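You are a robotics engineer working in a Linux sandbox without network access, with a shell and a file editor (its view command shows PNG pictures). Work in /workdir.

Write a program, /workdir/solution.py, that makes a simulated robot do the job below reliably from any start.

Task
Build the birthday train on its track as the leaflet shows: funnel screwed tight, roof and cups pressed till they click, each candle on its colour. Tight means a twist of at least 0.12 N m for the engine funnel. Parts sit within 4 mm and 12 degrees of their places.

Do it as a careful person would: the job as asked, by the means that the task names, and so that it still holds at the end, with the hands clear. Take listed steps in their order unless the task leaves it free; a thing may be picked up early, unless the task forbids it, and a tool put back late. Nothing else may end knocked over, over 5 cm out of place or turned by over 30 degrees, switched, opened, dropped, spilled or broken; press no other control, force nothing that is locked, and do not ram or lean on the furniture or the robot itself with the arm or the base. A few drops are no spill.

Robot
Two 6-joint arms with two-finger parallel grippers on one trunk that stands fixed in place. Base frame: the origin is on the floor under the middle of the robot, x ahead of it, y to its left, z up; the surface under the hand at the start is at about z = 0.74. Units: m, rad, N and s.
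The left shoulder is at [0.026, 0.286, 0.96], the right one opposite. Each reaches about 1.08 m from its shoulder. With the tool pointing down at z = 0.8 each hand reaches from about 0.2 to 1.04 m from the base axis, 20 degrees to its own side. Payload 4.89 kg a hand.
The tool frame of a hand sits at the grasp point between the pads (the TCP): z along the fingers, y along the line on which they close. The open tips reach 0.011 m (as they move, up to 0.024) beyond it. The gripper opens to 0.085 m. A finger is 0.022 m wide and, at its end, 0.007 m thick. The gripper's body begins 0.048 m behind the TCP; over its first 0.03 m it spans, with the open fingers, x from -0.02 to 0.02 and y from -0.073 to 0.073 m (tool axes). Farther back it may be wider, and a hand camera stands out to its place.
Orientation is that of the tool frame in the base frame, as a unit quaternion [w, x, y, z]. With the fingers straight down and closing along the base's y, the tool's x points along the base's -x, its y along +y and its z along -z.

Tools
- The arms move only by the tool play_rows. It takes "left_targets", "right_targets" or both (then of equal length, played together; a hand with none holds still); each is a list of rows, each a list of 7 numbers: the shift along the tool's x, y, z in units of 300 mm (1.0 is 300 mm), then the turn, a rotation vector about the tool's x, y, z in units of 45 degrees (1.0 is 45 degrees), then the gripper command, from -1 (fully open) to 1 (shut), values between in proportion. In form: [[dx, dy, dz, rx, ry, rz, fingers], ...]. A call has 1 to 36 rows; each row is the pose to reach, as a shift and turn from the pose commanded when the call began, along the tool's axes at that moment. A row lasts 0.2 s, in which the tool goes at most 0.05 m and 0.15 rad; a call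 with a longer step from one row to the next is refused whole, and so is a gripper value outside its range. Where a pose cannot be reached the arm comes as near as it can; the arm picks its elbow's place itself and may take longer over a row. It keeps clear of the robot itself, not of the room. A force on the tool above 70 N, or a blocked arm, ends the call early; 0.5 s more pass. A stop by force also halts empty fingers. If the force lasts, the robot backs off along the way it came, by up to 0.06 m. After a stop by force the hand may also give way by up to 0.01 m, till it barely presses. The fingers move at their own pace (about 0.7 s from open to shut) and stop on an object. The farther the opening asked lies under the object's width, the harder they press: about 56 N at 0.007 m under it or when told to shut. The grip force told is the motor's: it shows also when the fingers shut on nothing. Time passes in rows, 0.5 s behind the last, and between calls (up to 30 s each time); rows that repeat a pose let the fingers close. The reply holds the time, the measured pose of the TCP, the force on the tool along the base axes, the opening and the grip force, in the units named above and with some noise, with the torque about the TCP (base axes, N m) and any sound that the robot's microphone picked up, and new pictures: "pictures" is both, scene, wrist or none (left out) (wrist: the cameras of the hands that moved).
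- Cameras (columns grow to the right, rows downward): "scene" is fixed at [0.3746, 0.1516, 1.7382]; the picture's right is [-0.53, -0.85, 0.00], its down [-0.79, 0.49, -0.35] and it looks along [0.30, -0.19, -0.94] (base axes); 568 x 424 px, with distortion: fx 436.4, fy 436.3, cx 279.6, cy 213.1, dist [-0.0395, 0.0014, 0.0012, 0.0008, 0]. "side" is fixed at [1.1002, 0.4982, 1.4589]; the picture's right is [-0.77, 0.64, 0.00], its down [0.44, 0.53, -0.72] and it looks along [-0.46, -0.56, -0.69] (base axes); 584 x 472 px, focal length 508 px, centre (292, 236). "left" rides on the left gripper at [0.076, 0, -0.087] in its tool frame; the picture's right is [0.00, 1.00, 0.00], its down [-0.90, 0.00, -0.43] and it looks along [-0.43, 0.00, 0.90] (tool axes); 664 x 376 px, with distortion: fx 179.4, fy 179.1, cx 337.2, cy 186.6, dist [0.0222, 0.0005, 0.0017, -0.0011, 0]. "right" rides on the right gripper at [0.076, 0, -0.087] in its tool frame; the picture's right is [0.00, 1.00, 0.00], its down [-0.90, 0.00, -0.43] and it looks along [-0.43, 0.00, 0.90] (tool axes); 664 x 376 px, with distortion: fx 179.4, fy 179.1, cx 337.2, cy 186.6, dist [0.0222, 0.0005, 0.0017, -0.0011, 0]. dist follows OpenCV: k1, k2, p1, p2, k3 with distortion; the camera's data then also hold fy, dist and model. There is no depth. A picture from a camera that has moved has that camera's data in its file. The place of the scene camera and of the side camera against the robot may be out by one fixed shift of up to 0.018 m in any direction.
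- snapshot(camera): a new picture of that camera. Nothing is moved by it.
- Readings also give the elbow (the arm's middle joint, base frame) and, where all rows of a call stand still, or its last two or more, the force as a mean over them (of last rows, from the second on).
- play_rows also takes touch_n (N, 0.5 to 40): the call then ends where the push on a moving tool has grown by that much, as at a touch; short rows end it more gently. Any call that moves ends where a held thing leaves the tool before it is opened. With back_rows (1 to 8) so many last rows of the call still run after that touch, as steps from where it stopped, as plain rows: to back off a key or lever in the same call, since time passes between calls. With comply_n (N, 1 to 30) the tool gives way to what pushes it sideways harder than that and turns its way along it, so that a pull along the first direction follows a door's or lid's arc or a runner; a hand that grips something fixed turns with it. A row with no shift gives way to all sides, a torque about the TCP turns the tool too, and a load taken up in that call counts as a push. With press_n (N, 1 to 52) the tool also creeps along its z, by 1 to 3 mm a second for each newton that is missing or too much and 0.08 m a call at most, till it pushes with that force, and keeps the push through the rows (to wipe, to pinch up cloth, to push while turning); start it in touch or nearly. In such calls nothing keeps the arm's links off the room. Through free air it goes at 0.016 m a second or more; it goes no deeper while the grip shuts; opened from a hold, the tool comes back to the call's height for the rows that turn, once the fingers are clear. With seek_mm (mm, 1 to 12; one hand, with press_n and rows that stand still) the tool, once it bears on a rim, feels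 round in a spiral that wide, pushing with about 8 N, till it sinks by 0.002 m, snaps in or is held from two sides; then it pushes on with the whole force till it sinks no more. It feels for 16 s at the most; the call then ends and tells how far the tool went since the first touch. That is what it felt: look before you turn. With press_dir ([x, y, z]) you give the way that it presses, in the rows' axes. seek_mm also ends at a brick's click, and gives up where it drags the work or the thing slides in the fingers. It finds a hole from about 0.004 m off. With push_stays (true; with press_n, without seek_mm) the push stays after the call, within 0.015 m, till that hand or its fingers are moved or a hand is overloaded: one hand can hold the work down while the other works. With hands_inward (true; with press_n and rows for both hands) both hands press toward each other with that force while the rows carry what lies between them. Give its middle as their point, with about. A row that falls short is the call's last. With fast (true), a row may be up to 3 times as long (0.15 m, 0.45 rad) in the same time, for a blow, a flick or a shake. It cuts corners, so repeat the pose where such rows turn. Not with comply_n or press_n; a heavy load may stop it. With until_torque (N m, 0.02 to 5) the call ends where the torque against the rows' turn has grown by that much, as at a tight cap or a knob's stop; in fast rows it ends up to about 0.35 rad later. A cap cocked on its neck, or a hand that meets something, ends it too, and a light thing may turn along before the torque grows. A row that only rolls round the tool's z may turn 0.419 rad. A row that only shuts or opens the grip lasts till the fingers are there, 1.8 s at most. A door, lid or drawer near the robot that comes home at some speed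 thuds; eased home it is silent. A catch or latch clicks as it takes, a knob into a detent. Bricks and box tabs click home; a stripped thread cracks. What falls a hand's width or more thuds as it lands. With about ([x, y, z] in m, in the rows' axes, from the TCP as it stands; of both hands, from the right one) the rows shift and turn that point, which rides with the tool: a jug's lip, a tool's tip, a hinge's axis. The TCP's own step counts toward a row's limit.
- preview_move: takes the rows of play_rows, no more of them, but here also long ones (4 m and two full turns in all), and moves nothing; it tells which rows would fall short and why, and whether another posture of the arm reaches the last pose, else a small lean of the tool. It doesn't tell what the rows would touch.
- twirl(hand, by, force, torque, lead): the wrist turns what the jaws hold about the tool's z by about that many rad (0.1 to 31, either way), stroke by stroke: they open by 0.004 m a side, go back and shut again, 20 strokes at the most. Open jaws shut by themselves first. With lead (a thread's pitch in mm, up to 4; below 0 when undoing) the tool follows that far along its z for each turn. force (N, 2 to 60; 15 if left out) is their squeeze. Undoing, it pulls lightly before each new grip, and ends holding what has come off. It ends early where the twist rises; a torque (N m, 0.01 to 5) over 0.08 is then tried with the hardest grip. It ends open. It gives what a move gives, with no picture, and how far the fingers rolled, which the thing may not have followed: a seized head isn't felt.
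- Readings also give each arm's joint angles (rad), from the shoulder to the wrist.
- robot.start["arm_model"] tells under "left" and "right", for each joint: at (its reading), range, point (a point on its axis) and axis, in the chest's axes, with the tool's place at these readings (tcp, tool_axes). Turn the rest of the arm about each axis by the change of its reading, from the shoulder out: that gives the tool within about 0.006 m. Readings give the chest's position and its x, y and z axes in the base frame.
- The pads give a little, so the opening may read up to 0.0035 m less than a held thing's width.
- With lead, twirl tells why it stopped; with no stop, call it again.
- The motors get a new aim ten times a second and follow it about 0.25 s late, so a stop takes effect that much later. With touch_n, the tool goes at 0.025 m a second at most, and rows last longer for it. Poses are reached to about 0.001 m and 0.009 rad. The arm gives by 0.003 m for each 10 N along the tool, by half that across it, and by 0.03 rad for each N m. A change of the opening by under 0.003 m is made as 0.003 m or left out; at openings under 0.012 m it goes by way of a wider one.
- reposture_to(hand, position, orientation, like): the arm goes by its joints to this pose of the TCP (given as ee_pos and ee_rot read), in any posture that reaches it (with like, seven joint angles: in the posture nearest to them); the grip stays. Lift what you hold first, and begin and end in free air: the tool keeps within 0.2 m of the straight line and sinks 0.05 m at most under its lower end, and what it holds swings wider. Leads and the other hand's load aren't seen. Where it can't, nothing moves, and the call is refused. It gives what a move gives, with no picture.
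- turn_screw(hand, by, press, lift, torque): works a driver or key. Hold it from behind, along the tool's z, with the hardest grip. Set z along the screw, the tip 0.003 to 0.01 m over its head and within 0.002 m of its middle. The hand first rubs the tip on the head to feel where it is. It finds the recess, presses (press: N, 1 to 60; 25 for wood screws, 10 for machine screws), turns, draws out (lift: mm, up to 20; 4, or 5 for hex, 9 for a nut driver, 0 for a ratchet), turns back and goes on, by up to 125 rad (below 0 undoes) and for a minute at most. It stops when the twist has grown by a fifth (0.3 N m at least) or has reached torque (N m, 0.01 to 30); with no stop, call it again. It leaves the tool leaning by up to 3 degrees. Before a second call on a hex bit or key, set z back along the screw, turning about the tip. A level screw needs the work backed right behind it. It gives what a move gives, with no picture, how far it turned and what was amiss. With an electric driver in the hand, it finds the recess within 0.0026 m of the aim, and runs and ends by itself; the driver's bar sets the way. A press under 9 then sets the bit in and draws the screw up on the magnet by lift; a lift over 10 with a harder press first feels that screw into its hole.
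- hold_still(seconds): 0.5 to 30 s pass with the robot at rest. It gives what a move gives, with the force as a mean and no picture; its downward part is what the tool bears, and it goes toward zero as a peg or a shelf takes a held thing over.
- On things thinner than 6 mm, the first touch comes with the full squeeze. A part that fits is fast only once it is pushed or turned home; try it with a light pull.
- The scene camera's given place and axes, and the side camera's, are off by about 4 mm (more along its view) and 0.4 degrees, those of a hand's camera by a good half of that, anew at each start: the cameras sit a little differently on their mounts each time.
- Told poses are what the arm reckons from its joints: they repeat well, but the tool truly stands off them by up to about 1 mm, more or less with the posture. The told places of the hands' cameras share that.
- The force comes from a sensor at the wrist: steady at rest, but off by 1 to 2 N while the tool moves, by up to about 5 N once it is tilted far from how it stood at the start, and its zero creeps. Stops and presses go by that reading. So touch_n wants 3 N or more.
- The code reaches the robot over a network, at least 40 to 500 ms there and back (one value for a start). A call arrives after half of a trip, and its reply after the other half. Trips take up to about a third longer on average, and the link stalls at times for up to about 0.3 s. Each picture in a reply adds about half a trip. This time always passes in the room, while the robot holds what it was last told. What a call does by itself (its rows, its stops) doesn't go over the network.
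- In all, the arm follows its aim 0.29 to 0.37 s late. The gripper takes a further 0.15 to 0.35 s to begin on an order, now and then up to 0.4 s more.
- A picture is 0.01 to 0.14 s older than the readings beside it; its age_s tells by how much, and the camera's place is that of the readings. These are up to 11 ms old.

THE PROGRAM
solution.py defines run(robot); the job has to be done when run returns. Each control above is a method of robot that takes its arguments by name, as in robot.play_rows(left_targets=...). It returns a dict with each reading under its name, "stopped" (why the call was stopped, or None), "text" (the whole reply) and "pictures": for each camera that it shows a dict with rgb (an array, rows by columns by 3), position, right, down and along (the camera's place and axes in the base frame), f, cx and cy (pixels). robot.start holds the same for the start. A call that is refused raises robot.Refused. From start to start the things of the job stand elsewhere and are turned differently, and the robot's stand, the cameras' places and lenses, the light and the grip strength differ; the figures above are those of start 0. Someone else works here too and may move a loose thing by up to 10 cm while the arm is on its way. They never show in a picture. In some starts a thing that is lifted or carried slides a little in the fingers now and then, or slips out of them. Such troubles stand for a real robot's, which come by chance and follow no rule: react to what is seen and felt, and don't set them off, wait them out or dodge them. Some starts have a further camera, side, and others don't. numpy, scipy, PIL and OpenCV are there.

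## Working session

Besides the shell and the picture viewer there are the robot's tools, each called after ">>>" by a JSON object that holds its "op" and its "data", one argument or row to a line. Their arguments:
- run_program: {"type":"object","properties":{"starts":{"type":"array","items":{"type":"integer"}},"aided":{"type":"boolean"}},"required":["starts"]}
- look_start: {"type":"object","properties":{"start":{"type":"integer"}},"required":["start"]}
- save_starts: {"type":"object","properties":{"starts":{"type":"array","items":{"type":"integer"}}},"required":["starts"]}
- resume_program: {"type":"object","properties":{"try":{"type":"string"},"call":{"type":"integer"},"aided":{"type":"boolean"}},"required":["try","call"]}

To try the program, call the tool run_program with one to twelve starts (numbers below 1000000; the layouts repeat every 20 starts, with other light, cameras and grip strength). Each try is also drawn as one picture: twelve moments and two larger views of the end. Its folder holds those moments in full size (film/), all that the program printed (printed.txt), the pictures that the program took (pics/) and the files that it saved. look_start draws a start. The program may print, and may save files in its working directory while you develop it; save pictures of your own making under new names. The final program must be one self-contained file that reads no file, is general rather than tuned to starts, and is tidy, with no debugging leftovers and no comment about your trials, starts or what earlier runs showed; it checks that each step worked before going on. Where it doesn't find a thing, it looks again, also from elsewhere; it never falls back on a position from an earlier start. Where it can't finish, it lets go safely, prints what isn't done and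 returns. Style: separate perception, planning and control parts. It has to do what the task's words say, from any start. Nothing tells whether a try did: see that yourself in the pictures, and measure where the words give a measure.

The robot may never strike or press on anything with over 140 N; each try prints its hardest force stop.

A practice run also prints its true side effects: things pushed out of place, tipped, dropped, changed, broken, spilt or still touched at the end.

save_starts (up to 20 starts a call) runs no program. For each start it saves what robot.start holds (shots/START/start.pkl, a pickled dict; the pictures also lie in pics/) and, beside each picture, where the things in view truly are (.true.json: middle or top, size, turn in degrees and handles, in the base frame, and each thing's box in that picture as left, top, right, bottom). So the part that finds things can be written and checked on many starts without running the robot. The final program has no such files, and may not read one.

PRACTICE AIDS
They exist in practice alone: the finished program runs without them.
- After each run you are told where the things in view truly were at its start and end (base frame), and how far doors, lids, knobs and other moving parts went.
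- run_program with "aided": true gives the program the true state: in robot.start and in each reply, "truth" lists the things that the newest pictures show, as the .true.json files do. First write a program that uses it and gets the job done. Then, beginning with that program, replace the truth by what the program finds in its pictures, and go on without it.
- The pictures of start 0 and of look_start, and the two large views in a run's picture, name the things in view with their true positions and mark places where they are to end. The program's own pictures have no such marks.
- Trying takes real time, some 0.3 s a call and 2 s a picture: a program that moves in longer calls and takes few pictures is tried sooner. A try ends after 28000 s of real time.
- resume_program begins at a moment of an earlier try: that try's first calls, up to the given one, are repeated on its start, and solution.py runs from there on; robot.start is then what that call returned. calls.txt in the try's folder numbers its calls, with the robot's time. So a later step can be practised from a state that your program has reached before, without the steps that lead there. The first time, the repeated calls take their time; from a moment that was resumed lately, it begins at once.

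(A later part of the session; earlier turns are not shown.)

View /tmp/why.png

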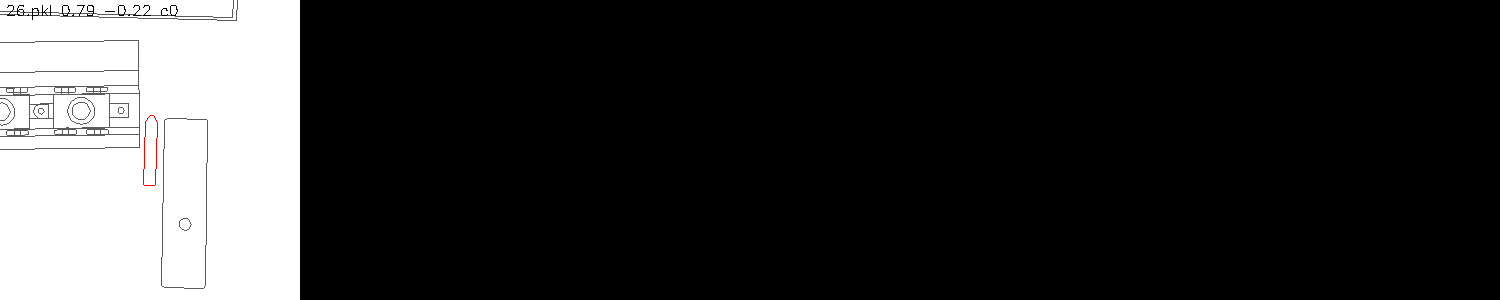

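>>> {"op": "run_program", "data": {
  "starts": [80,81,82,83,84,85,86,87,88,89,90,91]
}}

```text
start 80: the program ran to its end; ended at 821 s after 321 calls; force stops 0; side effects: none; picture: runs/031_start80/film.png
truly, at the start (base frame, m): train track middle [0.796, -0.083, 0.759], turned -90.0 degrees; engine chassis middle [0.678, 0.132, 0.774], turned -94.0 degrees; engine boiler middle [0.654, 0.27, 0.758], turned 8.0 degrees; engine cab middle [0.954, 0.198, 0.76], turned 92.0 degrees; train wagon middle [0.674, -0.013, 0.754], turned -90.0 degrees; birthday candle middle [0.732, -0.428, 0.78], turned -69.0 degrees; train wagon middle [0.537, 0.047, 0.754], turned 8.0 degrees; birthday candle middle [0.654, -0.458, 0.78], turned -69.0 degrees; train wagon middle [0.614, -0.282, 0.754], turned -38.0 degrees; birthday candle middle [0.772, -0.413, 0.78], turned -69.0 degrees; train wagon middle [0.4, 0.024, 0.754], turned -27.0 degrees; birthday candle middle [0.693, -0.443, 0.78], turned -69.0 degrees; sun figure middle [0.831, 0.306, 0.791], turned -74.0 degrees; number figure middle [0.849, 0.243, 0.791], turned -74.0 degrees; engine funnel middle [0.503, -0.171, 0.754], turned -68.0 degrees; cab roof middle [0.665, 0.345, 0.747], turned 149.0 degrees
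truly, at the end (base frame, m): train track middle [0.796, -0.083, 0.759], turned -90.0 degrees; engine chassis middle [0.78, 0.08, 0.785], turned -90.0 degrees; engine boiler middle [0.78, 0.1, 0.791], turned -90.0 degrees; engine cab middle [0.781, 0.049, 0.793], turned -180.0 degrees; train wagon middle [0.78, -0.021, 0.765], turned -90.0 degrees; birthday candle middle [0.779, -0.021, 0.807], turned -45.0 degrees; train wagon middle [0.779, -0.102, 0.765], turned -89.0 degrees; birthday candle middle [0.779, -0.102, 0.807], turned -43.0 degrees; train wagon middle [0.779, -0.182, 0.765], turned -89.0 degrees; birthday candle middle [0.779, -0.183, 0.807], turned -53.0 degrees; train wagon middle [0.781, -0.262, 0.765], turned -90.0 degrees; birthday candle middle [0.781, -0.262, 0.807], turned -60.0 degrees; sun figure middle [0.835, 0.031, 0.797], turned -90.0 degrees; number figure middle [0.835, -0.155, 0.797], turned -90.0 degrees; engine funnel middle [0.78, 0.102, 0.817], turned -52.0 degrees; cab roof middle [0.78, 0.048, 0.821], turned -179.0 degrees
Done: the train is built

start 81: the program ran to its end; ended at 893 s after 356 calls; force stops 0; side effects: none; picture: runs/031_start81/film.png
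truly, at the start (base frame, m): train track middle [0.747, -0.059, 0.759], turned -92.0 degrees; engine chassis middle [0.582, 0.35, 0.774], turned 98.0 degrees; engine boiler middle [0.81, 0.443, 0.758], turned -57.0 degrees; engine cab middle [0.647, 0.137, 0.76], turned -67.0 degrees; train wagon middle [0.582, -0.055, 0.754], turned 66.0 degrees; birthday candle middle [0.611, -0.379, 0.78], turned -86.0 degrees; train wagon middle [0.44, 0.125, 0.754], turned -47.0 degrees; birthday candle middle [0.527, -0.385, 0.78], turned -86.0 degrees; train wagon middle [0.637, -0.181, 0.754], turned -95.0 degrees; birthday candle middle [0.653, -0.377, 0.78], turned -86.0 degrees; train wagon middle [0.619, 0.065, 0.754], turned 1.0 degrees; birthday candle middle [0.569, -0.382, 0.78], turned -86.0 degrees; sun figure middle [0.786, 0.342, 0.791], turned -92.0 degrees; number figure middle [0.784, 0.277, 0.791], turned -92.0 degrees; engine funnel middle [0.408, -0.046, 0.754], turned 77.0 degrees; cab roof middle [0.409, 0.283, 0.747], turned 176.0 degrees
truly, at the end (base frame, m): train track middle [0.747, -0.059, 0.759], turned -91.0 degrees; engine chassis middle [0.735, 0.105, 0.785], turned -91.0 degrees; engine boiler middle [0.735, 0.124, 0.791], turned -90.0 degrees; engine cab middle [0.734, 0.073, 0.793], turned -92.0 degrees; train wagon middle [0.732, 0.003, 0.765], turned -92.0 degrees; birthday candle middle [0.732, 0.003, 0.807], turned -56.0 degrees; train wagon middle [0.73, -0.078, 0.765], turned -91.0 degrees; birthday candle middle [0.73, -0.078, 0.807], turned -60.0 degrees; train wagon middle [0.729, -0.158, 0.765], turned -91.0 degrees; birthday candle middle [0.728, -0.158, 0.807], turned -63.0 degrees; train wagon middle [0.727, -0.239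, 0.765], turned -91.0 degrees; birthday candle middle [0.727, -0.239, 0.807], turned -79.0 degrees; sun figure middle [0.789, 0.053, 0.797], turned 89.0 degrees; number figure middle [0.784, -0.131, 0.797], turned -91.0 degrees; engine funnel middle [0.736, 0.127, 0.817], turned 84.0 degrees; cab roof middle [0.735, 0.073, 0.821], turned 179.0 degrees
Setback: the chassis slipped out of the fingers
Setback: the yellow wagon slipped out of the fingers
Done: the train is built

start 82: the program ran to its end; ended at 958 s after 357 calls; force stops 0; side effects: none; picture: runs/031_start82/film.png
truly, at the start (base frame, m): train track middle [0.746, -0.133, 0.759], turned -90.0 degrees; engine chassis middle [0.562, 0.135, 0.774], turned 28.0 degrees; engine boiler middle [0.839, 0.165, 0.758], turned 166.0 degrees; engine cab middle [0.668, 0.231, 0.76], turned -53.0 degrees; train wagon middle [0.454, -0.084, 0.754], turned -88.0 degrees; birthday candle middle [0.714, -0.501, 0.78], turned -91.0 degrees; train wagon middle [0.503, 0.029, 0.754], turned -162.0 degrees; birthday candle middle [0.63, -0.5, 0.78], turned -91.0 degrees; train wagon middle [0.565, -0.41, 0.754], turned -67.0 degrees; birthday candle middle [0.756, -0.502, 0.78], turned -91.0 degrees; train wagon middle [0.558, -0.205, 0.754], turned 79.0 degrees; birthday candle middle [0.672, -0.501, 0.78], turned -91.0 degrees; sun figure middle [0.74, 0.231, 0.791], turned -76.0 degrees; number figure middle [0.755, 0.168, 0.791], turned -76.0 degrees; engine funnel middle [0.672, 0.295, 0.754], turned -165.0 degrees; cab roof middle [0.544, 0.26, 0.747], turned 101.0 degrees
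truly, at the end (base frame, m): train track middle [0.746, -0.133, 0.759], turned -90.0 degrees; engine chassis middle [0.73, 0.031, 0.785], turned -90.0 degrees; engine boiler middle [0.73, 0.051, 0.791], turned -91.0 degrees; engine cab middle [0.73, 0.0, 0.793], turned -90.0 degrees; train wagon middle [0.729, -0.07, 0.765], turned -90.0 degrees; birthday candle middle [0.728, -0.07, 0.807], turned -66.0 degrees; train wagon middle [0.729, -0.151, 0.765], turned -90.0 degrees; birthday candle middle [0.729, -0.151, 0.807], turned -58.0 degrees; train wagon middle [0.73, -0.23, 0.765], turned -90.0 degrees; birthday candle middle [0.73, -0.23, 0.807], turned -75.0 degrees; train wagon middle [0.73, -0.31, 0.765], turned -90.0 degrees; birthday candle middle [0.73, -0.31, 0.807], turned -79.0 degrees; sun figure middle [0.785, -0.02, 0.797], turned -90.0 degrees; number figure middle [0.785, -0.204, 0.797], turned -90.0 degrees; engine funnel middle [0.73, 0.053, 0.817], turned 159.0 degrees; cab roof middle [0.73, -0.001, 0.821], turned 89.0 degrees
Setback: the boiler slipped out of the fingers
Done: the train is built

start 83: the program ran to its end; ended at 812 s after 328 calls; force stops 0; side effects: none; picture: runs/031_start83/film.png
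truly, at the start (base frame, m): train track middle [0.772, -0.082, 0.759], turned -91.0 degrees; engine chassis middle [0.664, 0.348, 0.774], turned 133.0 degrees; engine boiler middle [0.634, -0.073, 0.758], turned 5.0 degrees; engine cab middle [0.433, 0.051, 0.76], turned 146.0 degrees; train wagon middle [0.597, 0.09, 0.754], turned 70.0 degrees; birthday candle middle [0.75, -0.393, 0.78], turned -94.0 degrees; train wagon middle [0.531, -0.074, 0.754], turned 70.0 degrees; birthday candle middle [0.667, -0.387, 0.78], turned -94.0 degrees; train wagon middle [0.61, -0.19, 0.754], turned 10.0 degrees; birthday candle middle [0.792, -0.396, 0.78], turned -94.0 degrees; train wagon middle [0.627, 0.216, 0.754], turned 96.0 degrees; birthday candle middle [0.708, -0.39, 0.78], turned -94.0 degrees; sun figure middle [0.903, 0.174, 0.791], turned -60.0 degrees; number figure middle [0.936, 0.118, 0.791], turned -60.0 degrees; engine funnel middle [0.514, 0.112, 0.754], turned 151.0 degrees; cab roof middle [0.759, 0.228, 0.747], turned -131.0 degrees
truly, at the end (base frame, m): train track middle [0.772, -0.082, 0.759], turned -91.0 degrees; engine chassis middle [0.759, 0.082, 0.785], turned -91.0 degrees; engine boiler middle [0.759, 0.101, 0.791], turned -91.0 degrees; engine cab middle [0.759, 0.05, 0.793], turned 179.0 degrees; train wagon middle [0.756, -0.02, 0.765], turned -92.0 degrees; birthday candle middle [0.756, -0.02, 0.807], turned -65.0 degrees; train wagon middle [0.755, -0.1, 0.765], turned -91.0 degrees; birthday candle middle [0.754, -0.1, 0.807], turned -75.0 degrees; train wagon middle [0.753, -0.18, 0.765], turned -91.0 degrees; birthday candle middle [0.753, -0.181, 0.807], turned -88.0 degrees; train wagon middle [0.752, -0.26, 0.765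], turned -91.0 degrees; birthday candle middle [0.753, -0.26, 0.807], turned -85.0 degrees; sun figure middle [0.813, 0.03, 0.797], turned -91.0 degrees; number figure middle [0.81, -0.155, 0.797], turned -91.0 degrees; engine funnel middle [0.759, 0.103, 0.817], turned 135.0 degrees; cab roof middle [0.759, 0.049, 0.821], turned -90.0 degrees
Done: the train is built

start 84: the program ran to its end; ended at 852 s after 339 calls; force stops 0; side effects: none; picture: runs/031_start84/film.png
truly, at the start (base frame, m): train track middle [0.842, 0.02, 0.759], turned -88.0 degrees; engine chassis middle [0.499, 0.122, 0.774], turned 106.0 degrees; engine boiler middle [0.537, 0.33, 0.758], turned 124.0 degrees; engine cab middle [0.58, 0.163, 0.76], turned -73.0 degrees; train wagon middle [0.689, -0.077, 0.754], turned -167.0 degrees; birthday candle middle [0.821, -0.339, 0.78], turned -91.0 degrees; train wagon middle [0.67, 0.162, 0.754], turned -67.0 degrees; birthday candle middle [0.738, -0.338, 0.78], turned -91.0 degrees; train wagon middle [0.498, -0.263, 0.754], turned -9.0 degrees; birthday candle middle [0.863, -0.34, 0.78], turned -91.0 degrees; train wagon middle [0.653, -0.172, 0.754], turned -180.0 degrees; birthday candle middle [0.78, -0.338, 0.78], turned -91.0 degrees; sun figure middle [0.84, 0.421, 0.791], turned -88.0 degrees; number figure middle [0.842, 0.356, 0.791], turned -88.0 degrees; engine funnel middle [0.684, 0.38, 0.754], turned 82.0 degrees; cab roof middle [0.742, 0.461, 0.747], turned -51.0 degrees
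truly, at the end (base frame, m): train track middle [0.842, 0.02, 0.759], turned -88.0 degrees; engine chassis middle [0.821, 0.182, 0.785], turned -87.0 degrees; engine boiler middle [0.82, 0.202, 0.791], turned -88.0 degrees; engine cab middle [0.823, 0.15, 0.793], turned -87.0 degrees; train wagon middle [0.824, 0.08, 0.765], turned -90.0 degrees; birthday candle middle [0.825, 0.08, 0.807], turned 174.0 degrees; train wagon middle [0.826, -0.001, 0.765], turned -87.0 degrees; birthday candle middle [0.826, -0.001, 0.807], turned -64.0 degrees; train wagon middle [0.831, -0.08, 0.765], turned -87.0 degrees; birthday candle middle [0.83, -0.08, 0.807], turned -72.0 degrees; train wagon middle [0.832, -0.16, 0.765], turned -89.0 degrees; birthday candle middle [0.832, -0.161, 0.807], turned -84.0 degrees; sun figure middle [0.878, 0.135, 0.797], turned 92.0 degrees; number figure middle [0.884, -0.05, 0.797], turned -88.0 degrees; engine funnel middle [0.82, 0.204, 0.817], turned 53.0 degrees; cab roof middle [0.822, 0.15, 0.821], turned -87.0 degrees
Setback: the cup 1 is not where it was
Done: the train is built

start 85: the program ran to its end; ended at 2080 s after 594 calls; force stops 0; side effects: none; picture: runs/031_start85/film.png
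truly, at the start (base frame, m): train track middle [0.788, -0.082, 0.759], turned -87.0 degrees; engine chassis middle [0.565, 0.09, 0.774], turned -166.0 degrees; engine boiler middle [0.714, 0.229, 0.758], turned 110.0 degrees; engine cab middle [0.673, 0.022, 0.76], turned -7.0 degrees; train wagon middle [0.67, -0.143, 0.754], turned -89.0 degrees; birthday candle middle [0.761, -0.463, 0.78], turned -111.0 degrees; train wagon middle [0.469, -0.172, 0.754], turned -89.0 degrees; birthday candle middle [0.683, -0.433, 0.78], turned -111.0 degrees; train wagon middle [0.666, -0.313, 0.754], turned -83.0 degrees; birthday candle middle [0.801, -0.477, 0.78], turned -111.0 degrees; train wagon middle [0.594, -0.017, 0.754], turned -79.0 degrees; birthday candle middle [0.722, -0.448, 0.78], turned -111.0 degrees; sun figure middle [0.966, 0.271, 0.791], turned -129.0 degrees; number figure middle [0.926, 0.22, 0.791], turned -129.0 degrees; engine funnel middle [0.503, -0.094, 0.754], turned 99.0 degrees; cab roof middle [0.753, 0.352, 0.747], turned -172.0 degrees
truly, at the end (base frame, m): train track middle [0.788, -0.082, 0.759], turned -87.0 degrees; engine chassis middle [0.713, 0.082, 0.779], turned -87.0 degrees; engine boiler middle [0.71, 0.1, 0.785], turned -87.0 degrees; engine cab middle [0.712, 0.049, 0.786], turned 2.0 degrees; train wagon middle [0.67, -0.143, 0.754], turned -89.0 degrees; birthday candle middle [0.761, -0.463, 0.78], turned -111.0 degrees; train wagon middle [0.469, -0.172, 0.754], turned -89.0 degrees; birthday candle middle [0.683, -0.433, 0.78], turned -111.0 degrees; train wagon middle [0.666, -0.313, 0.754], turned -83.0 degrees; birthday candle middle [0.801, -0.477, 0.78], turned -111.0 degrees; train wagon middle [0.594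, -0.017, 0.754], turned -79.0 degrees; birthday candle middle [0.722, -0.448, 0.78], turned -111.0 degrees; sun figure middle [0.966, 0.271, 0.791], turned -129.0 degrees; number figure middle [0.926, 0.22, 0.791], turned -129.0 degrees; engine funnel middle [0.703, 0.103, 0.81], turned 119.0 degrees; cab roof middle [0.753, 0.352, 0.747], turned -172.0 degrees
Setback: the funnel slipped out of the fingers
Setback: the funnel does not go in
Setback: the funnel is not to be seen
Setback: the funnel does not go in
Setback: the funnel is not to be seen
Setback: the funnel is not to be seen
Setback: the funnel is not to be seen
Setback: the funnel is not to be seen
Giving up: too many setbacks
Not done: funnel, roof, pink wagon, teal wagon, yellow wagon, purple wagon, cup 1, cup 2, cup 3, cup 4, pink candle, teal candle, yellow candle, purple candle, number, sun

start 86: the program ran to its end; ended at 856 s after 361 calls; force stops 0; side effects: none; picture: runs/031_start86/film.png
truly, at the start (base frame, m): train track middle [0.896, -0.133, 0.759], turned -90.0 degrees; engine chassis middle [0.652, 0.238, 0.774], turned -137.0 degrees; engine boiler middle [0.888, 0.304, 0.758], turned -25.0 degrees; engine cab middle [0.845, 0.149, 0.76], turned 166.0 degrees; train wagon middle [0.528, -0.107, 0.754], turned 177.0 degrees; birthday candle middle [0.859, -0.434, 0.78], turned -90.0 degrees; train wagon middle [0.75, -0.203, 0.754], turned -58.0 degrees; birthday candle middle [0.775, -0.435, 0.78], turned -90.0 degrees; train wagon middle [0.775, -0.321, 0.754], turned -88.0 degrees; birthday candle middle [0.901, -0.434, 0.78], turned -90.0 degrees; train wagon middle [0.743, 0.006, 0.754], turned -122.0 degrees; birthday candle middle [0.817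, -0.435, 0.78], turned -90.0 degrees; sun figure middle [0.933, 0.223, 0.791], turned -92.0 degrees; number figure middle [0.931, 0.158, 0.791], turned -92.0 degrees; engine funnel middle [1.028, 0.22, 0.754], turned -88.0 degrees; cab roof middle [0.614, 0.117, 0.747], turned -110.0 degrees
truly, at the end (base frame, m): train track middle [0.896, -0.133, 0.759], turned -90.0 degrees; engine chassis middle [0.88, 0.03, 0.785], turned -90.0 degrees; engine boiler middle [0.88, 0.049, 0.791], turned -90.0 degrees; engine cab middle [0.88, -0.002, 0.793], turned -1.0 degrees; train wagon middle [0.879, -0.072, 0.765], turned -90.0 degrees; birthday candle middle [0.879, -0.072, 0.807], turned -59.0 degrees; train wagon middle [0.879, -0.153, 0.765], turned -90.0 degrees; birthday candle middle [0.879, -0.153, 0.807], turned -64.0 degrees; train wagon middle [0.88, -0.234, 0.765], turned -89.0 degrees; birthday candle middle [0.88, -0.234, 0.807], turned -75.0 degrees; train wagon middle [0.879, -0.314, 0.765], turned -90.0 degrees; birthday candle middle [0.879, -0.313, 0.807], turned -75.0 degrees; sun figure middle [0.935, -0.021, 0.797], turned -90.0 degrees; number figure middle [0.935, -0.206, 0.797], turned -90.0 degrees; engine funnel middle [0.88, 0.052, 0.817], turned 148.0 degrees; cab roof middle [0.88, -0.002, 0.821], turned 90.0 degrees
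Done: the train is built

start 87: the program ran to its end; ended at 775 s after 328 calls; force stops 0; side effects: none; picture: runs/031_start87/film.png
truly, at the start (base frame, m): train track middle [0.787, -0.083, 0.759], turned -92.0 degrees; engine chassis middle [0.704, 0.36, 0.774], turned 117.0 degrees; engine boiler middle [0.511, 0.201, 0.758], turned 78.0 degrees; engine cab middle [0.673, 0.248, 0.76], turned -79.0 degrees; train wagon middle [0.472, -0.173, 0.754], turned 64.0 degrees; birthday candle middle [0.735, -0.394, 0.78], turned -67.0 degrees; train wagon middle [0.499, -0.027, 0.754], turned 38.0 degrees; birthday candle middle [0.658, -0.428, 0.78], turned -67.0 degrees; train wagon middle [0.461, -0.284, 0.754], turned 18.0 degrees; birthday candle middle [0.773, -0.378, 0.78], turned -67.0 degrees; train wagon middle [0.639, 0.015, 0.754], turned -149.0 degrees; birthday candle middle [0.696, -0.411, 0.78], turned -67.0 degrees; sun figure middle [0.916, 0.292, 0.791], turned -114.0 degrees; number figure middle [0.89, 0.233, 0.791], turned -114.0 degrees; engine funnel middle [0.796, 0.204, 0.754], turned -90.0 degrees; cab roof middle [0.674, 0.109, 0.747], turned 156.0 degrees
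truly, at the end (base frame, m): train track middle [0.787, -0.083, 0.759], turned -92.0 degrees; engine chassis middle [0.776, 0.081, 0.785], turned -90.0 degrees; engine boiler middle [0.776, 0.1, 0.791], turned -90.0 degrees; engine cab middle [0.775, 0.049, 0.793], turned -91.0 degrees; train wagon middle [0.773, -0.022, 0.765], turned -92.0 degrees; birthday candle middle [0.773, -0.021, 0.807], turned -32.0 degrees; train wagon middle [0.771, -0.101, 0.765], turned -91.0 degrees; birthday candle middle [0.771, -0.101, 0.807], turned -38.0 degrees; train wagon middle [0.768, -0.182, 0.765], turned -92.0 degrees; birthday candle middle [0.768, -0.182, 0.807], turned -48.0 degrees; train wagon middle [0.765, -0.263, 0.765], turned -92.0 degrees; birthday candle middle [0.765, -0.263, 0.807], turned -61.0 degrees; sun figure middle [0.829, 0.029, 0.797], turned 89.0 degrees; number figure middle [0.824, -0.156, 0.797], turned -91.0 degrees; engine funnel middle [0.776, 0.103, 0.817], turned -113.0 degrees; cab roof middle [0.775, 0.049, 0.821], turned 179.0 degrees
Done: the train is built

start 88: the program ran to its end; ended at 846 s after 355 calls; force stops 0; side effects: none; picture: runs/031_start88/film.png
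truly, at the start (base frame, m): train track middle [0.846, 0.025, 0.759], turned -90.0 degrees; engine chassis middle [0.531, 0.191, 0.774], turned -6.0 degrees; engine boiler middle [0.777, 0.356, 0.758], turned -6.0 degrees; engine cab middle [0.913, 0.434, 0.76], turned 26.0 degrees; train wagon middle [0.727, -0.109, 0.754], turned -79.0 degrees; birthday candle middle [0.762, -0.258, 0.78], turned -91.0 degrees; train wagon middle [0.684, 0.197, 0.754], turned 76.0 degrees; birthday candle middle [0.678, -0.257, 0.78], turned -91.0 degrees; train wagon middle [0.703, 0.078, 0.754], turned 31.0 degrees; birthday candle middle [0.804, -0.259, 0.78], turned -91.0 degrees; train wagon middle [0.589, -0.121, 0.754], turned 10.0 degrees; birthday candle middle [0.72, -0.258, 0.78], turned -91.0 degrees; sun figure middle [0.954, 0.284, 0.791], turned -71.0 degrees; number figure middle [0.975, 0.223, 0.791], turned -71.0 degrees; engine funnel middle [0.552, 0.09, 0.754], turned 78.0 degrees; cab roof middle [0.729, 0.454, 0.747], turned 172.0 degrees
truly, at the end (base frame, m): train track middle [0.846, 0.025, 0.759], turned -90.0 degrees; engine chassis middle [0.829, 0.188, 0.785], turned -89.0 degrees; engine boiler middle [0.828, 0.206, 0.791], turned -89.0 degrees; engine cab middle [0.83, 0.155, 0.793], turned 1.0 degrees; train wagon middle [0.829, 0.085, 0.765], turned -91.0 degrees; birthday candle middle [0.829, 0.085, 0.807], turned 146.0 degrees; train wagon middle [0.829, 0.004, 0.765], turned -90.0 degrees; birthday candle middle [0.828, 0.004, 0.807], turned -74.0 degrees; train wagon middle [0.829, -0.075, 0.765], turned -90.0 degrees; birthday candle middle [0.829, -0.075, 0.807], turned -74.0 degrees; train wagon middle [0.831, -0.156, 0.765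], turned -89.0 degrees; birthday candle middle [0.832, -0.155, 0.807], turned -83.0 degrees; sun figure middle [0.884, 0.139, 0.797], turned -89.0 degrees; number figure middle [0.886, -0.046, 0.797], turned -90.0 degrees; engine funnel middle [0.828, 0.209, 0.817], turned 68.0 degrees; cab roof middle [0.829, 0.155, 0.821], turned -178.0 degrees
Done: the train is built

start 89: the program ran to its end; ended at 773 s after 329 calls; force stops 0; side effects: none; picture: runs/031_start89/film.png
truly, at the start (base frame, m): train track middle [0.796, -0.083, 0.759], turned -90.0 degrees; engine chassis middle [0.632, 0.118, 0.774], turned 3.0 degrees; engine boiler middle [0.717, 0.303, 0.758], turned -26.0 degrees; engine cab middle [0.905, 0.276, 0.76], turned 75.0 degrees; train wagon middle [0.47, -0.16, 0.754], turned -138.0 degrees; birthday candle middle [0.791, -0.414, 0.78], turned -87.0 degrees; train wagon middle [0.614, -0.001, 0.754], turned 124.0 degrees; birthday candle middle [0.707, -0.418, 0.78], turned -87.0 degrees; train wagon middle [0.603, -0.317, 0.754], turned 178.0 degrees; birthday candle middle [0.833, -0.412, 0.78], turned -87.0 degrees; train wagon middle [0.491, -0.038, 0.754], turned 102.0 degrees; birthday candle middle [0.749, -0.416, 0.78], turned -87.0 degrees; sun figure middle [0.821, 0.326, 0.791], turned -74.0 degrees; number figure middle [0.838, 0.263, 0.791], turned -74.0 degrees; engine funnel middle [0.543, 0.22, 0.754], turned -121.0 degrees; cab roof middle [0.722, 0.23, 0.747], turned -66.0 degrees
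truly, at the end (base frame, m): train track middle [0.796, -0.083, 0.759], turned -90.0 degrees; engine chassis middle [0.781, 0.08, 0.785], turned -89.0 degrees; engine boiler middle [0.78, 0.099, 0.791], turned -89.0 degrees; engine cab middle [0.781, 0.048, 0.793], turned 91.0 degrees; train wagon middle [0.78, -0.022, 0.765], turned -91.0 degrees; birthday candle middle [0.78, -0.022, 0.807], turned -61.0 degrees; train wagon middle [0.78, -0.103, 0.765], turned -90.0 degrees; birthday candle middle [0.779, -0.103, 0.807], turned -59.0 degrees; train wagon middle [0.779, -0.183, 0.765], turned -90.0 degrees; birthday candle middle [0.779, -0.183, 0.807], turned -61.0 degrees; train wagon middle [0.779, -0.263, 0.765], turned -89.0 degrees; birthday candle middle [0.779, -0.263, 0.807], turned -81.0 degrees; sun figure middle [0.835, 0.03, 0.797], turned -90.0 degrees; number figure middle [0.836, -0.155, 0.797], turned -90.0 degrees; engine funnel middle [0.78, 0.102, 0.817], turned -136.0 degrees; cab roof middle [0.781, 0.048, 0.821], turned -89.0 degrees
Done: the train is built

start 90: the program ran to its end; ended at 743 s after 327 calls; force stops 0; side effects: none; picture: runs/031_start90/film.png
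truly, at the start (base frame, m): train track middle [0.746, 0.017, 0.759], turned -90.0 degrees; engine chassis middle [0.623, 0.122, 0.774], turned -95.0 degrees; engine boiler middle [0.773, 0.319, 0.758], turned 52.0 degrees; engine cab middle [0.759, 0.426, 0.76], turned -11.0 degrees; train wagon middle [0.497, -0.333, 0.754], turned 34.0 degrees; birthday candle middle [0.684, -0.314, 0.78], turned -101.0 degrees; train wagon middle [0.445, 0.134, 0.754], turned -91.0 degrees; birthday candle middle [0.602, -0.299, 0.78], turned -101.0 degrees; train wagon middle [0.587, -0.038, 0.754], turned -55.0 degrees; birthday candle middle [0.725, -0.322, 0.78], turned -101.0 degrees; train wagon middle [0.439, 0.019, 0.754], turned -75.0 degrees; birthday candle middle [0.643, -0.307, 0.78], turned -101.0 degrees; sun figure middle [0.909, 0.366, 0.791], turned -119.0 degrees; number figure middle [0.878, 0.309, 0.791], turned -119.0 degrees; engine funnel middle [0.52, 0.41, 0.754], turned -121.0 degrees; cab roof middle [0.504, 0.275, 0.747], turned -32.0 degrees
truly, at the end (base frame, m): train track middle [0.746, 0.017, 0.759], turned -90.0 degrees; engine chassis middle [0.73, 0.181, 0.785], turned -90.0 degrees; engine boiler middle [0.73, 0.2, 0.791], turned -90.0 degrees; engine cab middle [0.73, 0.149, 0.793], turned 0.0 degrees; train wagon middle [0.729, 0.079, 0.765], turned -90.0 degrees; birthday candle middle [0.73, 0.079, 0.807], turned -75.0 degrees; train wagon middle [0.729, -0.001, 0.765], turned -89.0 degrees; birthday candle middle [0.729, -0.001, 0.807], turned -83.0 degrees; train wagon middle [0.73, -0.081, 0.765], turned -91.0 degrees; birthday candle middle [0.73, -0.081, 0.807], turned -93.0 degrees; train wagon middle [0.729, -0.16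, 0.765], turned -90.0 degrees; birthday candle middle [0.729, -0.16, 0.807], turned -81.0 degrees; sun figure middle [0.785, 0.13, 0.797], turned 90.0 degrees; number figure middle [0.785, -0.055, 0.797], turned -90.0 degrees; engine funnel middle [0.73, 0.202, 0.817], turned -151.0 degrees; cab roof middle [0.73, 0.148, 0.821], turned 1.0 degrees
Done: the train is built

start 91: the program ran to its end; ended at 775 s after 324 calls; force stops 0; side effects: none; picture: runs/031_start91/film.png
truly, at the start (base frame, m): train track middle [0.846, -0.033, 0.759], turned -90.0 degrees; engine chassis middle [0.717, 0.087, 0.774], turned 117.0 degrees; engine boiler middle [0.962, 0.452, 0.758], turned -108.0 degrees; engine cab middle [0.605, 0.201, 0.76], turned -96.0 degrees; train wagon middle [0.71, -0.345, 0.754], turned 97.0 degrees; birthday candle middle [0.892, -0.406, 0.78], turned -88.0 degrees; train wagon middle [0.569, 0.093, 0.754], turned 132.0 degrees; birthday candle middle [0.808, -0.408, 0.78], turned -88.0 degrees; train wagon middle [0.579, -0.017, 0.754], turned -164.0 degrees; birthday candle middle [0.934, -0.404, 0.78], turned -88.0 degrees; train wagon middle [0.582, -0.174, 0.754], turned 76.0 degrees; birthday candle middle [0.85, -0.407, 0.78], turned -88.0 degrees; sun figure middle [0.875, 0.329, 0.791], turned -90.0 degrees; number figure middle [0.875, 0.264, 0.791], turned -90.0 degrees; engine funnel middle [0.66, 0.3, 0.754], turned 34.0 degrees; cab roof middle [0.708, 0.23, 0.747], turned 122.0 degrees
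truly, at the end (base frame, m): train track middle [0.846, -0.033, 0.759], turned -90.0 degrees; engine chassis middle [0.83, 0.131, 0.785], turned -89.0 degrees; engine boiler middle [0.83, 0.15, 0.791], turned -89.0 degrees; engine cab middle [0.831, 0.099, 0.793], turned -89.0 degrees; train wagon middle [0.83, 0.028, 0.765], turned -90.0 degrees; birthday candle middle [0.83, 0.028, 0.807], turned -46.0 degrees; train wagon middle [0.829, -0.052, 0.765], turned -90.0 degrees; birthday candle middle [0.829, -0.053, 0.807], turned -71.0 degrees; train wagon middle [0.829, -0.132, 0.765], turned -90.0 degrees; birthday candle middle [0.829, -0.132, 0.807], turned -76.0 degrees; train wagon middle [0.829, -0.213, 0.765], turned -90.0 degrees; birthday candle middle [0.829, -0.214, 0.807], turned -75.0 degrees; sun figure middle [0.885, 0.081, 0.797], turned 90.0 degrees; number figure middle [0.885, -0.104, 0.797], turned -90.0 degrees; engine funnel middle [0.83, 0.152, 0.817], turned 7.0 degrees; cab roof middle [0.831, 0.098, 0.821], turned 91.0 degrees
Done: the train is built
```

```bash
cd /workdir; grep -v "spot" runs/031_start85/log.txt | cut -c1-260 | sed -n 20,110p
```

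```text
-- chassis seen True *m0.84(-0.16 0.06 0.25)(0.24 0.11 -0.01) m0.84 m0.49 (0.564 0.090 0.740)
  grip left y tilt 1 gap 46.8 F (-0.6 0.1 0.3) N 52.8 
  inhand *m0.81(0.17 -0.07 -0.10)(0.24 0.34 0.04) gap 46.8
  target True m0.93(-0.14 -0.24 -0.16)(0.08 0.17 -0.20)
  felt (0.26 0.06 -0.55)(-0.29 -0.28 0.19) F (-1.9 0.6 2.7) M [-0.04, -0.12, 0.02] gap 46.8 
  placed chassis m0.72  (0.33 0.39 0.35)(0.52 -0.10 -0.06) (62.4 0.7)
  t 121.3 cpu 34 call 36
-- cab seen True *m0.84(-0.14 -0.37 1.05)(0.13 -0.01 0.36) m0.84 (0.673 0.021 0.741)
  grip left y tilt 0 gap 34.0 F (-1.0 -0.1 0.6) N 53.0 
  inhand *m0.86(0.05 -0.02 -0.15)(0.07 -0.08 -0.02) gap 34.0
  target True m0.80(0.64 0.10 -0.23)(0.07 -0.22 0.31)
  felt (0.12 -0.11 0.25)(-0.21 0.01 -0.13) F (-0.9 0.2 0.7) M [-0.04, -0.14, 0.01] gap 34.0 stopped in row 27 (left hand): touch
  placed cab m0.84  (0.21 -1.08 1.27)(-0.46 -0.15 -0.52) 
  t 153.7 cpu 36 call 49
-- boiler seen True *m0.81(0.14 -0.33 0.04)(0.07 -0.49 0.54) m0.81 m0.50 (0.715 0.226 0.740)
  grip left y tilt 1 gap 32.9 F (-1.1 0.0 -0.3) N 44.8 
  inhand *m0.72(0.12 0.17 -0.23)(0.28 -0.11 -0.11) m0.73(0.22 0.17 -0.35)(0.30 -0.05 -0.10) m0.73(0.23 0.17 -0.36)(0.30 -0.06 -0.09) gap 32.9
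  target True m0.64(-0.10 -0.01 0.47)(-0.09 0.17 -0.26)
  felt (-0.06 -0.45 26.58)(0.11 -0.09 -0.20) F (-1.5 0.5 -0.7) M [-0.03, -0.23, 0.0] gap 32.9 stopped in row 14 (left hand): touch
  felt (0.34 0.15 -0.92)(0.11 -0.09 -0.20) F (-1.0 -0.4 1.3) M [0.09, -0.13, 0.01] gap 32.9 stopped in row 13 (left hand): touch
  placed boiler m0.77  (1.31 -0.37 0.40)(-0.51 -0.77 0.52) 
  t 192.5 cpu 39 call 64
-- funnel seen True m0.86 *m0.87(-0.09 0.06 0.19)(-0.02 0.01 -1.29) (0.503 -0.095 0.740)
  grip left y tilt 0 gap 25.6 F (-0.5 0.2 -0.4) N 52.5 
  inhand m0.60(0.18 -0.05 0.11)(0.04 0.04 -0.00) m0.61(-0.02 -0.05 0.42)(0.03 0.00 -0.00) *m0.73(0.37 -0.05 0.11)(0.04 1.74 -0.00) gap 25.6
  target True m0.70(-0.87 0.67 -0.32)(0.18 -0.03 0.59)
  felt (0.37 -0.01 1.89)(-0.02 -0.04 -0.21) F (-0.8 -1.1 0.5) M [0.07, -0.15, 0.02] gap 25.6 stopped in row 12 (left hand): touch
  twirled (0.00 0.00 0.00)(0.00 0.00 0.00) F (-2.0 -0.4 -0.5) M [0.05, -0.29, 0.0] gap 37.9 fingers rolled: 18.326 | strokes: 7
  twirled (0.00 0.00 0.00)(0.00 0.00 0.00) F (-1.4 -0.5 0.3) M [0.08, -0.19, 0.0] gap 0.0 fingers rolled: 0.663 | strokes: 1 | stopped: the grip shut on nothing
  twirled (0.00 0.00 0.00)(0.00 0.00 0.00) F (-1.4 -0.5 0.2) M [0.07, -0.2, 0.0] gap 0.0 fingers rolled: 0.0 | strokes: 0 | stopped: the jaws are shut, and hold nothing
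Setback: the funnel slipped out of the fingers
  SETBACK call 80 t 323.4 [('left', 'funnel', '(0.759 0.104 0.856)', 0.0168, 0.0166), ('right', None, '(0.420 -0.519 1.070)', 0.0852, 0.085)] 
  placed funnel m0.91  (1.02 -0.01 -0.81)(1.00 -1.73 0.26) 
-- funnel seen True m0.75 *m0.76(0.47 0.16 -0.70)(0.02 0.03 0.61) (0.763 0.101 0.803)
  grip left y tilt 0 gap 26.0 F (-1.0 0.1 -0.4) N 43.3 
  inhand m0.42(0.26 -0.06 0.22)(0.02 0.04 -0.00) m0.42(-0.06 -0.07 0.68)(0.02 -0.01 0.00) *m0.56(-3.68 -0.01 0.68)(0.00 -22.51 -0.00) gap 26.0
  target False m0.14(0.57 -1.04 -0.02)(-0.01 0.01 0.33)
  inhand *m0.61(0.01 -0.04 0.01)(0.01 -0.00 0.01) m0.61(-0.04 -0.04 0.08)(0.01 -0.00 0.01) m0.71(4.21 0.03 -0.49)(-0.03 22.01 -0.01) gap 26.0
  target False m0.03(0.42 -0.21 0.00)(0.00 0.01 1.88)
  inhand *m0.67(-0.04 -0.06 -0.03)(0.01 -0.00 0.00) m0.67(-0.01 -0.05 -0.03)(0.01 -0.00 0.00) m0.69(4.92 -0.02 -1.71)(-0.02 20.33 -0.01) gap 26.0
  target False m0.03(0.48 0.37 -0.00)(-0.00 0.01 2.51)
Setback: the funnel does not go in
  SETBACK call 99 t 370.8 [('left', 'funnel', '(0.789 0.094 0.984)', 0.026, 0.0166), ('right', None, '(0.420 -0.519 1.070)', 0.0852, 0.085)] 
  placed funnel m0.00 REFUTED (-0.00 0.00 -0.00)(-0.00 -0.00 0.00) 
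  anyhow funnel 5 1.12/0.59 up0.97 0.81/0.41 up1.00 0.65/0.32 up0.53 0.60/0.29 up0.63 0.57/0.27 up0.47 (0.703 0.102 0.809) cpu 63
  anyhow funnel 5 0.23/0.01 up0.43 0.20/0.03 up-0.41 0.16/0.16 up-0.01 0.12/0.02 up-0.72 0.10/0.26 up0.28 (0.943 0.194 0.754) cpu 69
  anyhow funnel 5 1.22/0.67 up0.97 1.05/0.52 up0.95 0.72/0.40 up0.53 0.70/0.39 up0.49 0.60/0.29 up-0.88 (0.703 0.102 0.810) cpu 80
  anyhow funnel 5 0.41/0.33 up0.33 0.36/0.18 up-0.04 0.30/0.43 up-0.24 0.22/0.10 up0.35 0.19/0.44 up-0.54 (0.607 -0.044 0.747) cpu 88
  anyhow funnel 5 0.24/0.06 up0.21 0.19/0.07 up1.00 0.16/0.06 up-0.47 0.10/0.03 up0.94 0.05/0.23 up-0.30 (0.942 0.197 0.748) cpu 102
  anyhow funnel 5 1.11/0.58 up0.97 0.66/0.38 up-0.84 0.57/0.26 up0.65 0.57/0.20 up-0.96 0.54/0.27 up-0.83 (0.703 0.102 0.809) cpu 113
  anyhow funnel 5 0.52/0.17 up-1.00 0.42/0.23 up0.19 0.36/0.07 up1.00 0.29/0.08 up-0.21 0.26/0.10 up-0.70 (0.970 0.239 0.757) cpu 120
  anyhow funnel 5 0.41/0.20 up0.35 0.35/0.09 up1.00 0.19/0.17 up-0.37 0.14/0.11 up0.24 0.13/0.21 up-0.20 (0.720 -0.005 0.752) cpu 130
Setback: the funnel is not to be seen
  SETBACK call 195 t 692.3 [('left', None, '(0.733 -0.011 0.874)', 0.0852, 0.085), ('right', None, '(0.420 -0.520 1.070)', 0.0852, 0.085)] 
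  placed funnel m0.00 REFUTED (-0.00 -0.00 -0.00)(0.00 -0.00 0.00) 
  anyhow funnel 5 1.11/0.58 up0.97 1.09/0.57 up0.97 0.63/0.30 up0.53 0.58/0.28 up0.47 0.57/0.29 up0.50 (0.703 0.102 0.809) cpu 144
  anyhow funnel 5 0.37/0.10 up0.56 0.31/0.09 up0.33 0.30/0.06 up0.42 0.29/0.05 up-0.38 0.18/0.07 up-0.58 (0.950 0.203 0.757) cpu 150
  anyhow funnel 5 1.26/0.71 up0.97 1.16/0.63 up0.96 0.70/0.38 up0.55 0.60/0.27 up0.32 0.56/0.23 up-0.81 (0.703 0.102 0.810) cpu 160
-- funnel seen True m0.82 *m0.82(0.06 -0.25 -0.84)(-0.95 0.21 -1.08) (0.706 0.102 0.795)
  grip left y tilt 15 gap 26.0 F (-1.4 0.3 0.5) N 53.4 
  inhand *m0.45(-0.14 -0.09 -0.12)(0.01 -0.02 0.00) m0.45(-0.00 -0.09 -0.33)(0.01 0.00 -0.00) m0.53(-2.59 -0.06 0.76)(0.01 -13.33 0.00) gap 26.0
  target False m0.13(1.44 -0.77 0.03)(0.01 0.06 -1.12)
    rack figure rack (0.998 0.291 0.740) 0.43 0.33
  inhand m0.40(-0.02 -0.06 -0.02)(0.01 -0.00 0.00) m0.40(-0.00 -0.07 -0.05)(0.01 -0.00 0.00) *m0.54(-3.87 -0.03 0.25)(0.00 -22.75 -0.00) gap 26.0
  target False m0.12(1.65 0.15 -0.00)(0.00 0.01 0.23)
  inhand m0.53(0.02 0.06 0.02)(-0.00 -0.00 -0.00) m0.52(-0.44 0.03 0.65)(-0.00 -0.00 -0.00) *m0.78(4.55 0.15 -0.81)(-0.10 23.30 -0.03) gap 26.0
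  target False m0.01(-0.22 -2.80 0.01)(-0.01 0.00 1.52)
Setback: the funnel does not go in
  SETBACK call 236 t 846.5 [('left', 'funnel', '(0.789 0.094 0.985)', 0.026, 0.0166), ('right', None, '(0.420 -0.520 1.070)', 0.0852, 0.085)] 
    rack figure rack (0.945 0.243 0.740) 0.80 0.51
  anyhow funnel 5 1.11/0.59 up0.96 1.11/0.59 up0.97 0.90/0.45 up1.00 0.69/0.41 up-0.85 0.64/0.32 up0.51 (0.703 0.102 0.810) cpu 183
  anyhow funnel 5 0.28/0.14 up0.42 0.14/0.16 up0.63 -0.06/0.13 up-0.68 -0.11/0.10 up-0.91 -0.15/0.12 up-0.02 (0.718 -0.005 0.752) cpu 192
  anyhow funnel 5 0.51/0.29 up0.13 0.50/0.24 up0.10 0.48/0.35 up0.20 0.36/0.17 up0.19 0.35/0.26 up0.31 (0.587 0.008 0.746) cpu 201
  anyhow funnel 5 1.20/0.67 up0.97 0.64/0.33 up0.45 0.60/0.28 up0.50 0.58/0.27 up-0.93 0.56/0.24 up0.56 (0.703 0.102 0.810) cpu 211
  anyhow funnel 5 0.50/0.18 up-0.15 0.47/0.16 up-0.49 0.45/0.08 up1.00 0.37/0.10 up-0.74 0.35/0.12 up0.97 (0.966 0.227 0.750) cpu 226
  anyhow funnel 5 1.10/0.58 up0.97 1.04/0.52 up0.95 1.00/0.48 up0.98 0.63/0.31 up0.53 0.59/0.27 up0.66 (0.703 0.102 0.809) cpu 237
  anyhow funnel 5 0.38/0.07 up0.02 0.35/0.10 up-0.44 0.32/0.07 up-0.40 0.31/0.21 up-0.03 0.28/0.07 up0.20 (0.943 0.195 0.751) cpu 245
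  anyhow funnel 5 0.39/0.19 up0.34 0.33/0.08 up1.00 0.28/0.10 up0.79 0.26/0.15 up-0.95 0.11/0.13 up0.53 (0.720 -0.005 0.753) cpu 255
Setback: the funnel is not to be seen
  SETBACK call 329 t 1167.7 [('left', None, '(0.732 -0.009 0.874)', 0.0848, 0.085), ('right', None, '(0.420 -0.519 1.070)', 0.0852, 0.085)] 
  anyhow funnel 5 1.11/0.58 up0.97 1.09/0.56 up0.96 0.78/0.38 up0.99 0.63/0.31 up0.53 0.60/0.29 up0.62 (0.703 0.102 0.809) cpu 267
  anyhow funnel 5 1.15/0.62 up0.97 0.64/0.32 up0.48 0.63/0.32 up0.55 0.58/0.26 up0.44 0.55/0.24 up-1.00 (0.703 0.102 0.810) cpu 279
  anyhow funnel 5 0.33/0.11 up0.55 0.10/0.15 up0.60 0.09/0.17 up-0.27 -0.08/0.10 up-0.90 -0.15/0.13 up-0.16 (0.720 -0.005 0.754) cpu 288
  anyhow funnel 5 0.88/0.56 up0.09 0.64/0.40 up0.20 0.34/0.25 up-0.57 0.32/0.07 up1.00 0.26/0.07 up0.27 (0.583 -0.015 0.746) cpu 296
  anyhow funnel 5 0.18/0.06 up0.52 0.01/0.12 up0.45 -0.02/0.22 up0.27 -0.07/0.07 up-0.35 -0.09/0.16 up-0.13 (0.939 0.199 0.750) cpu 309
  anyhow funnel 5 1.10/0.57 up0.97 0.68/0.33 up0.94 0.66/0.33 up0.53 0.65/0.38 up-0.84 0.58/0.27 up0.66 (0.703 0.102 0.810) cpu 319
  anyhow funnel 5 0.41/0.16 up-0.90 0.39/0.17 up0.49 0.35/0.26 up-0.07 0.32/0.39 up0.39 0.23/0.16 up-0.91 (0.444 -0.176 0.755) cpu 326
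  anyhow funnel 5 0.63/0.27 up0.08 0.56/0.25 up0.81 0.54/0.15 up-0.60 0.47/0.14 up-0.60 0.40/0.15 up0.84 (0.969 0.239 0.747) cpu 330
Setback: the funnel is not to be seen
  SETBACK call 417 t 1476.1 [('left', None, '(0.868 0.267 0.857)', 0.0848, 0.085), ('right', None, '(0.420 -0.520 1.071)', 0.0852, 0.085)] 
  anyhow funnel 5 1.11/0.58 up0.97 1.03/0.51 up0.98 0.67/0.32 up0.89 0.65/0.37 up-0.85 0.55/0.27 up0.50 (0.703 0.102 0.809) cpu 339
```

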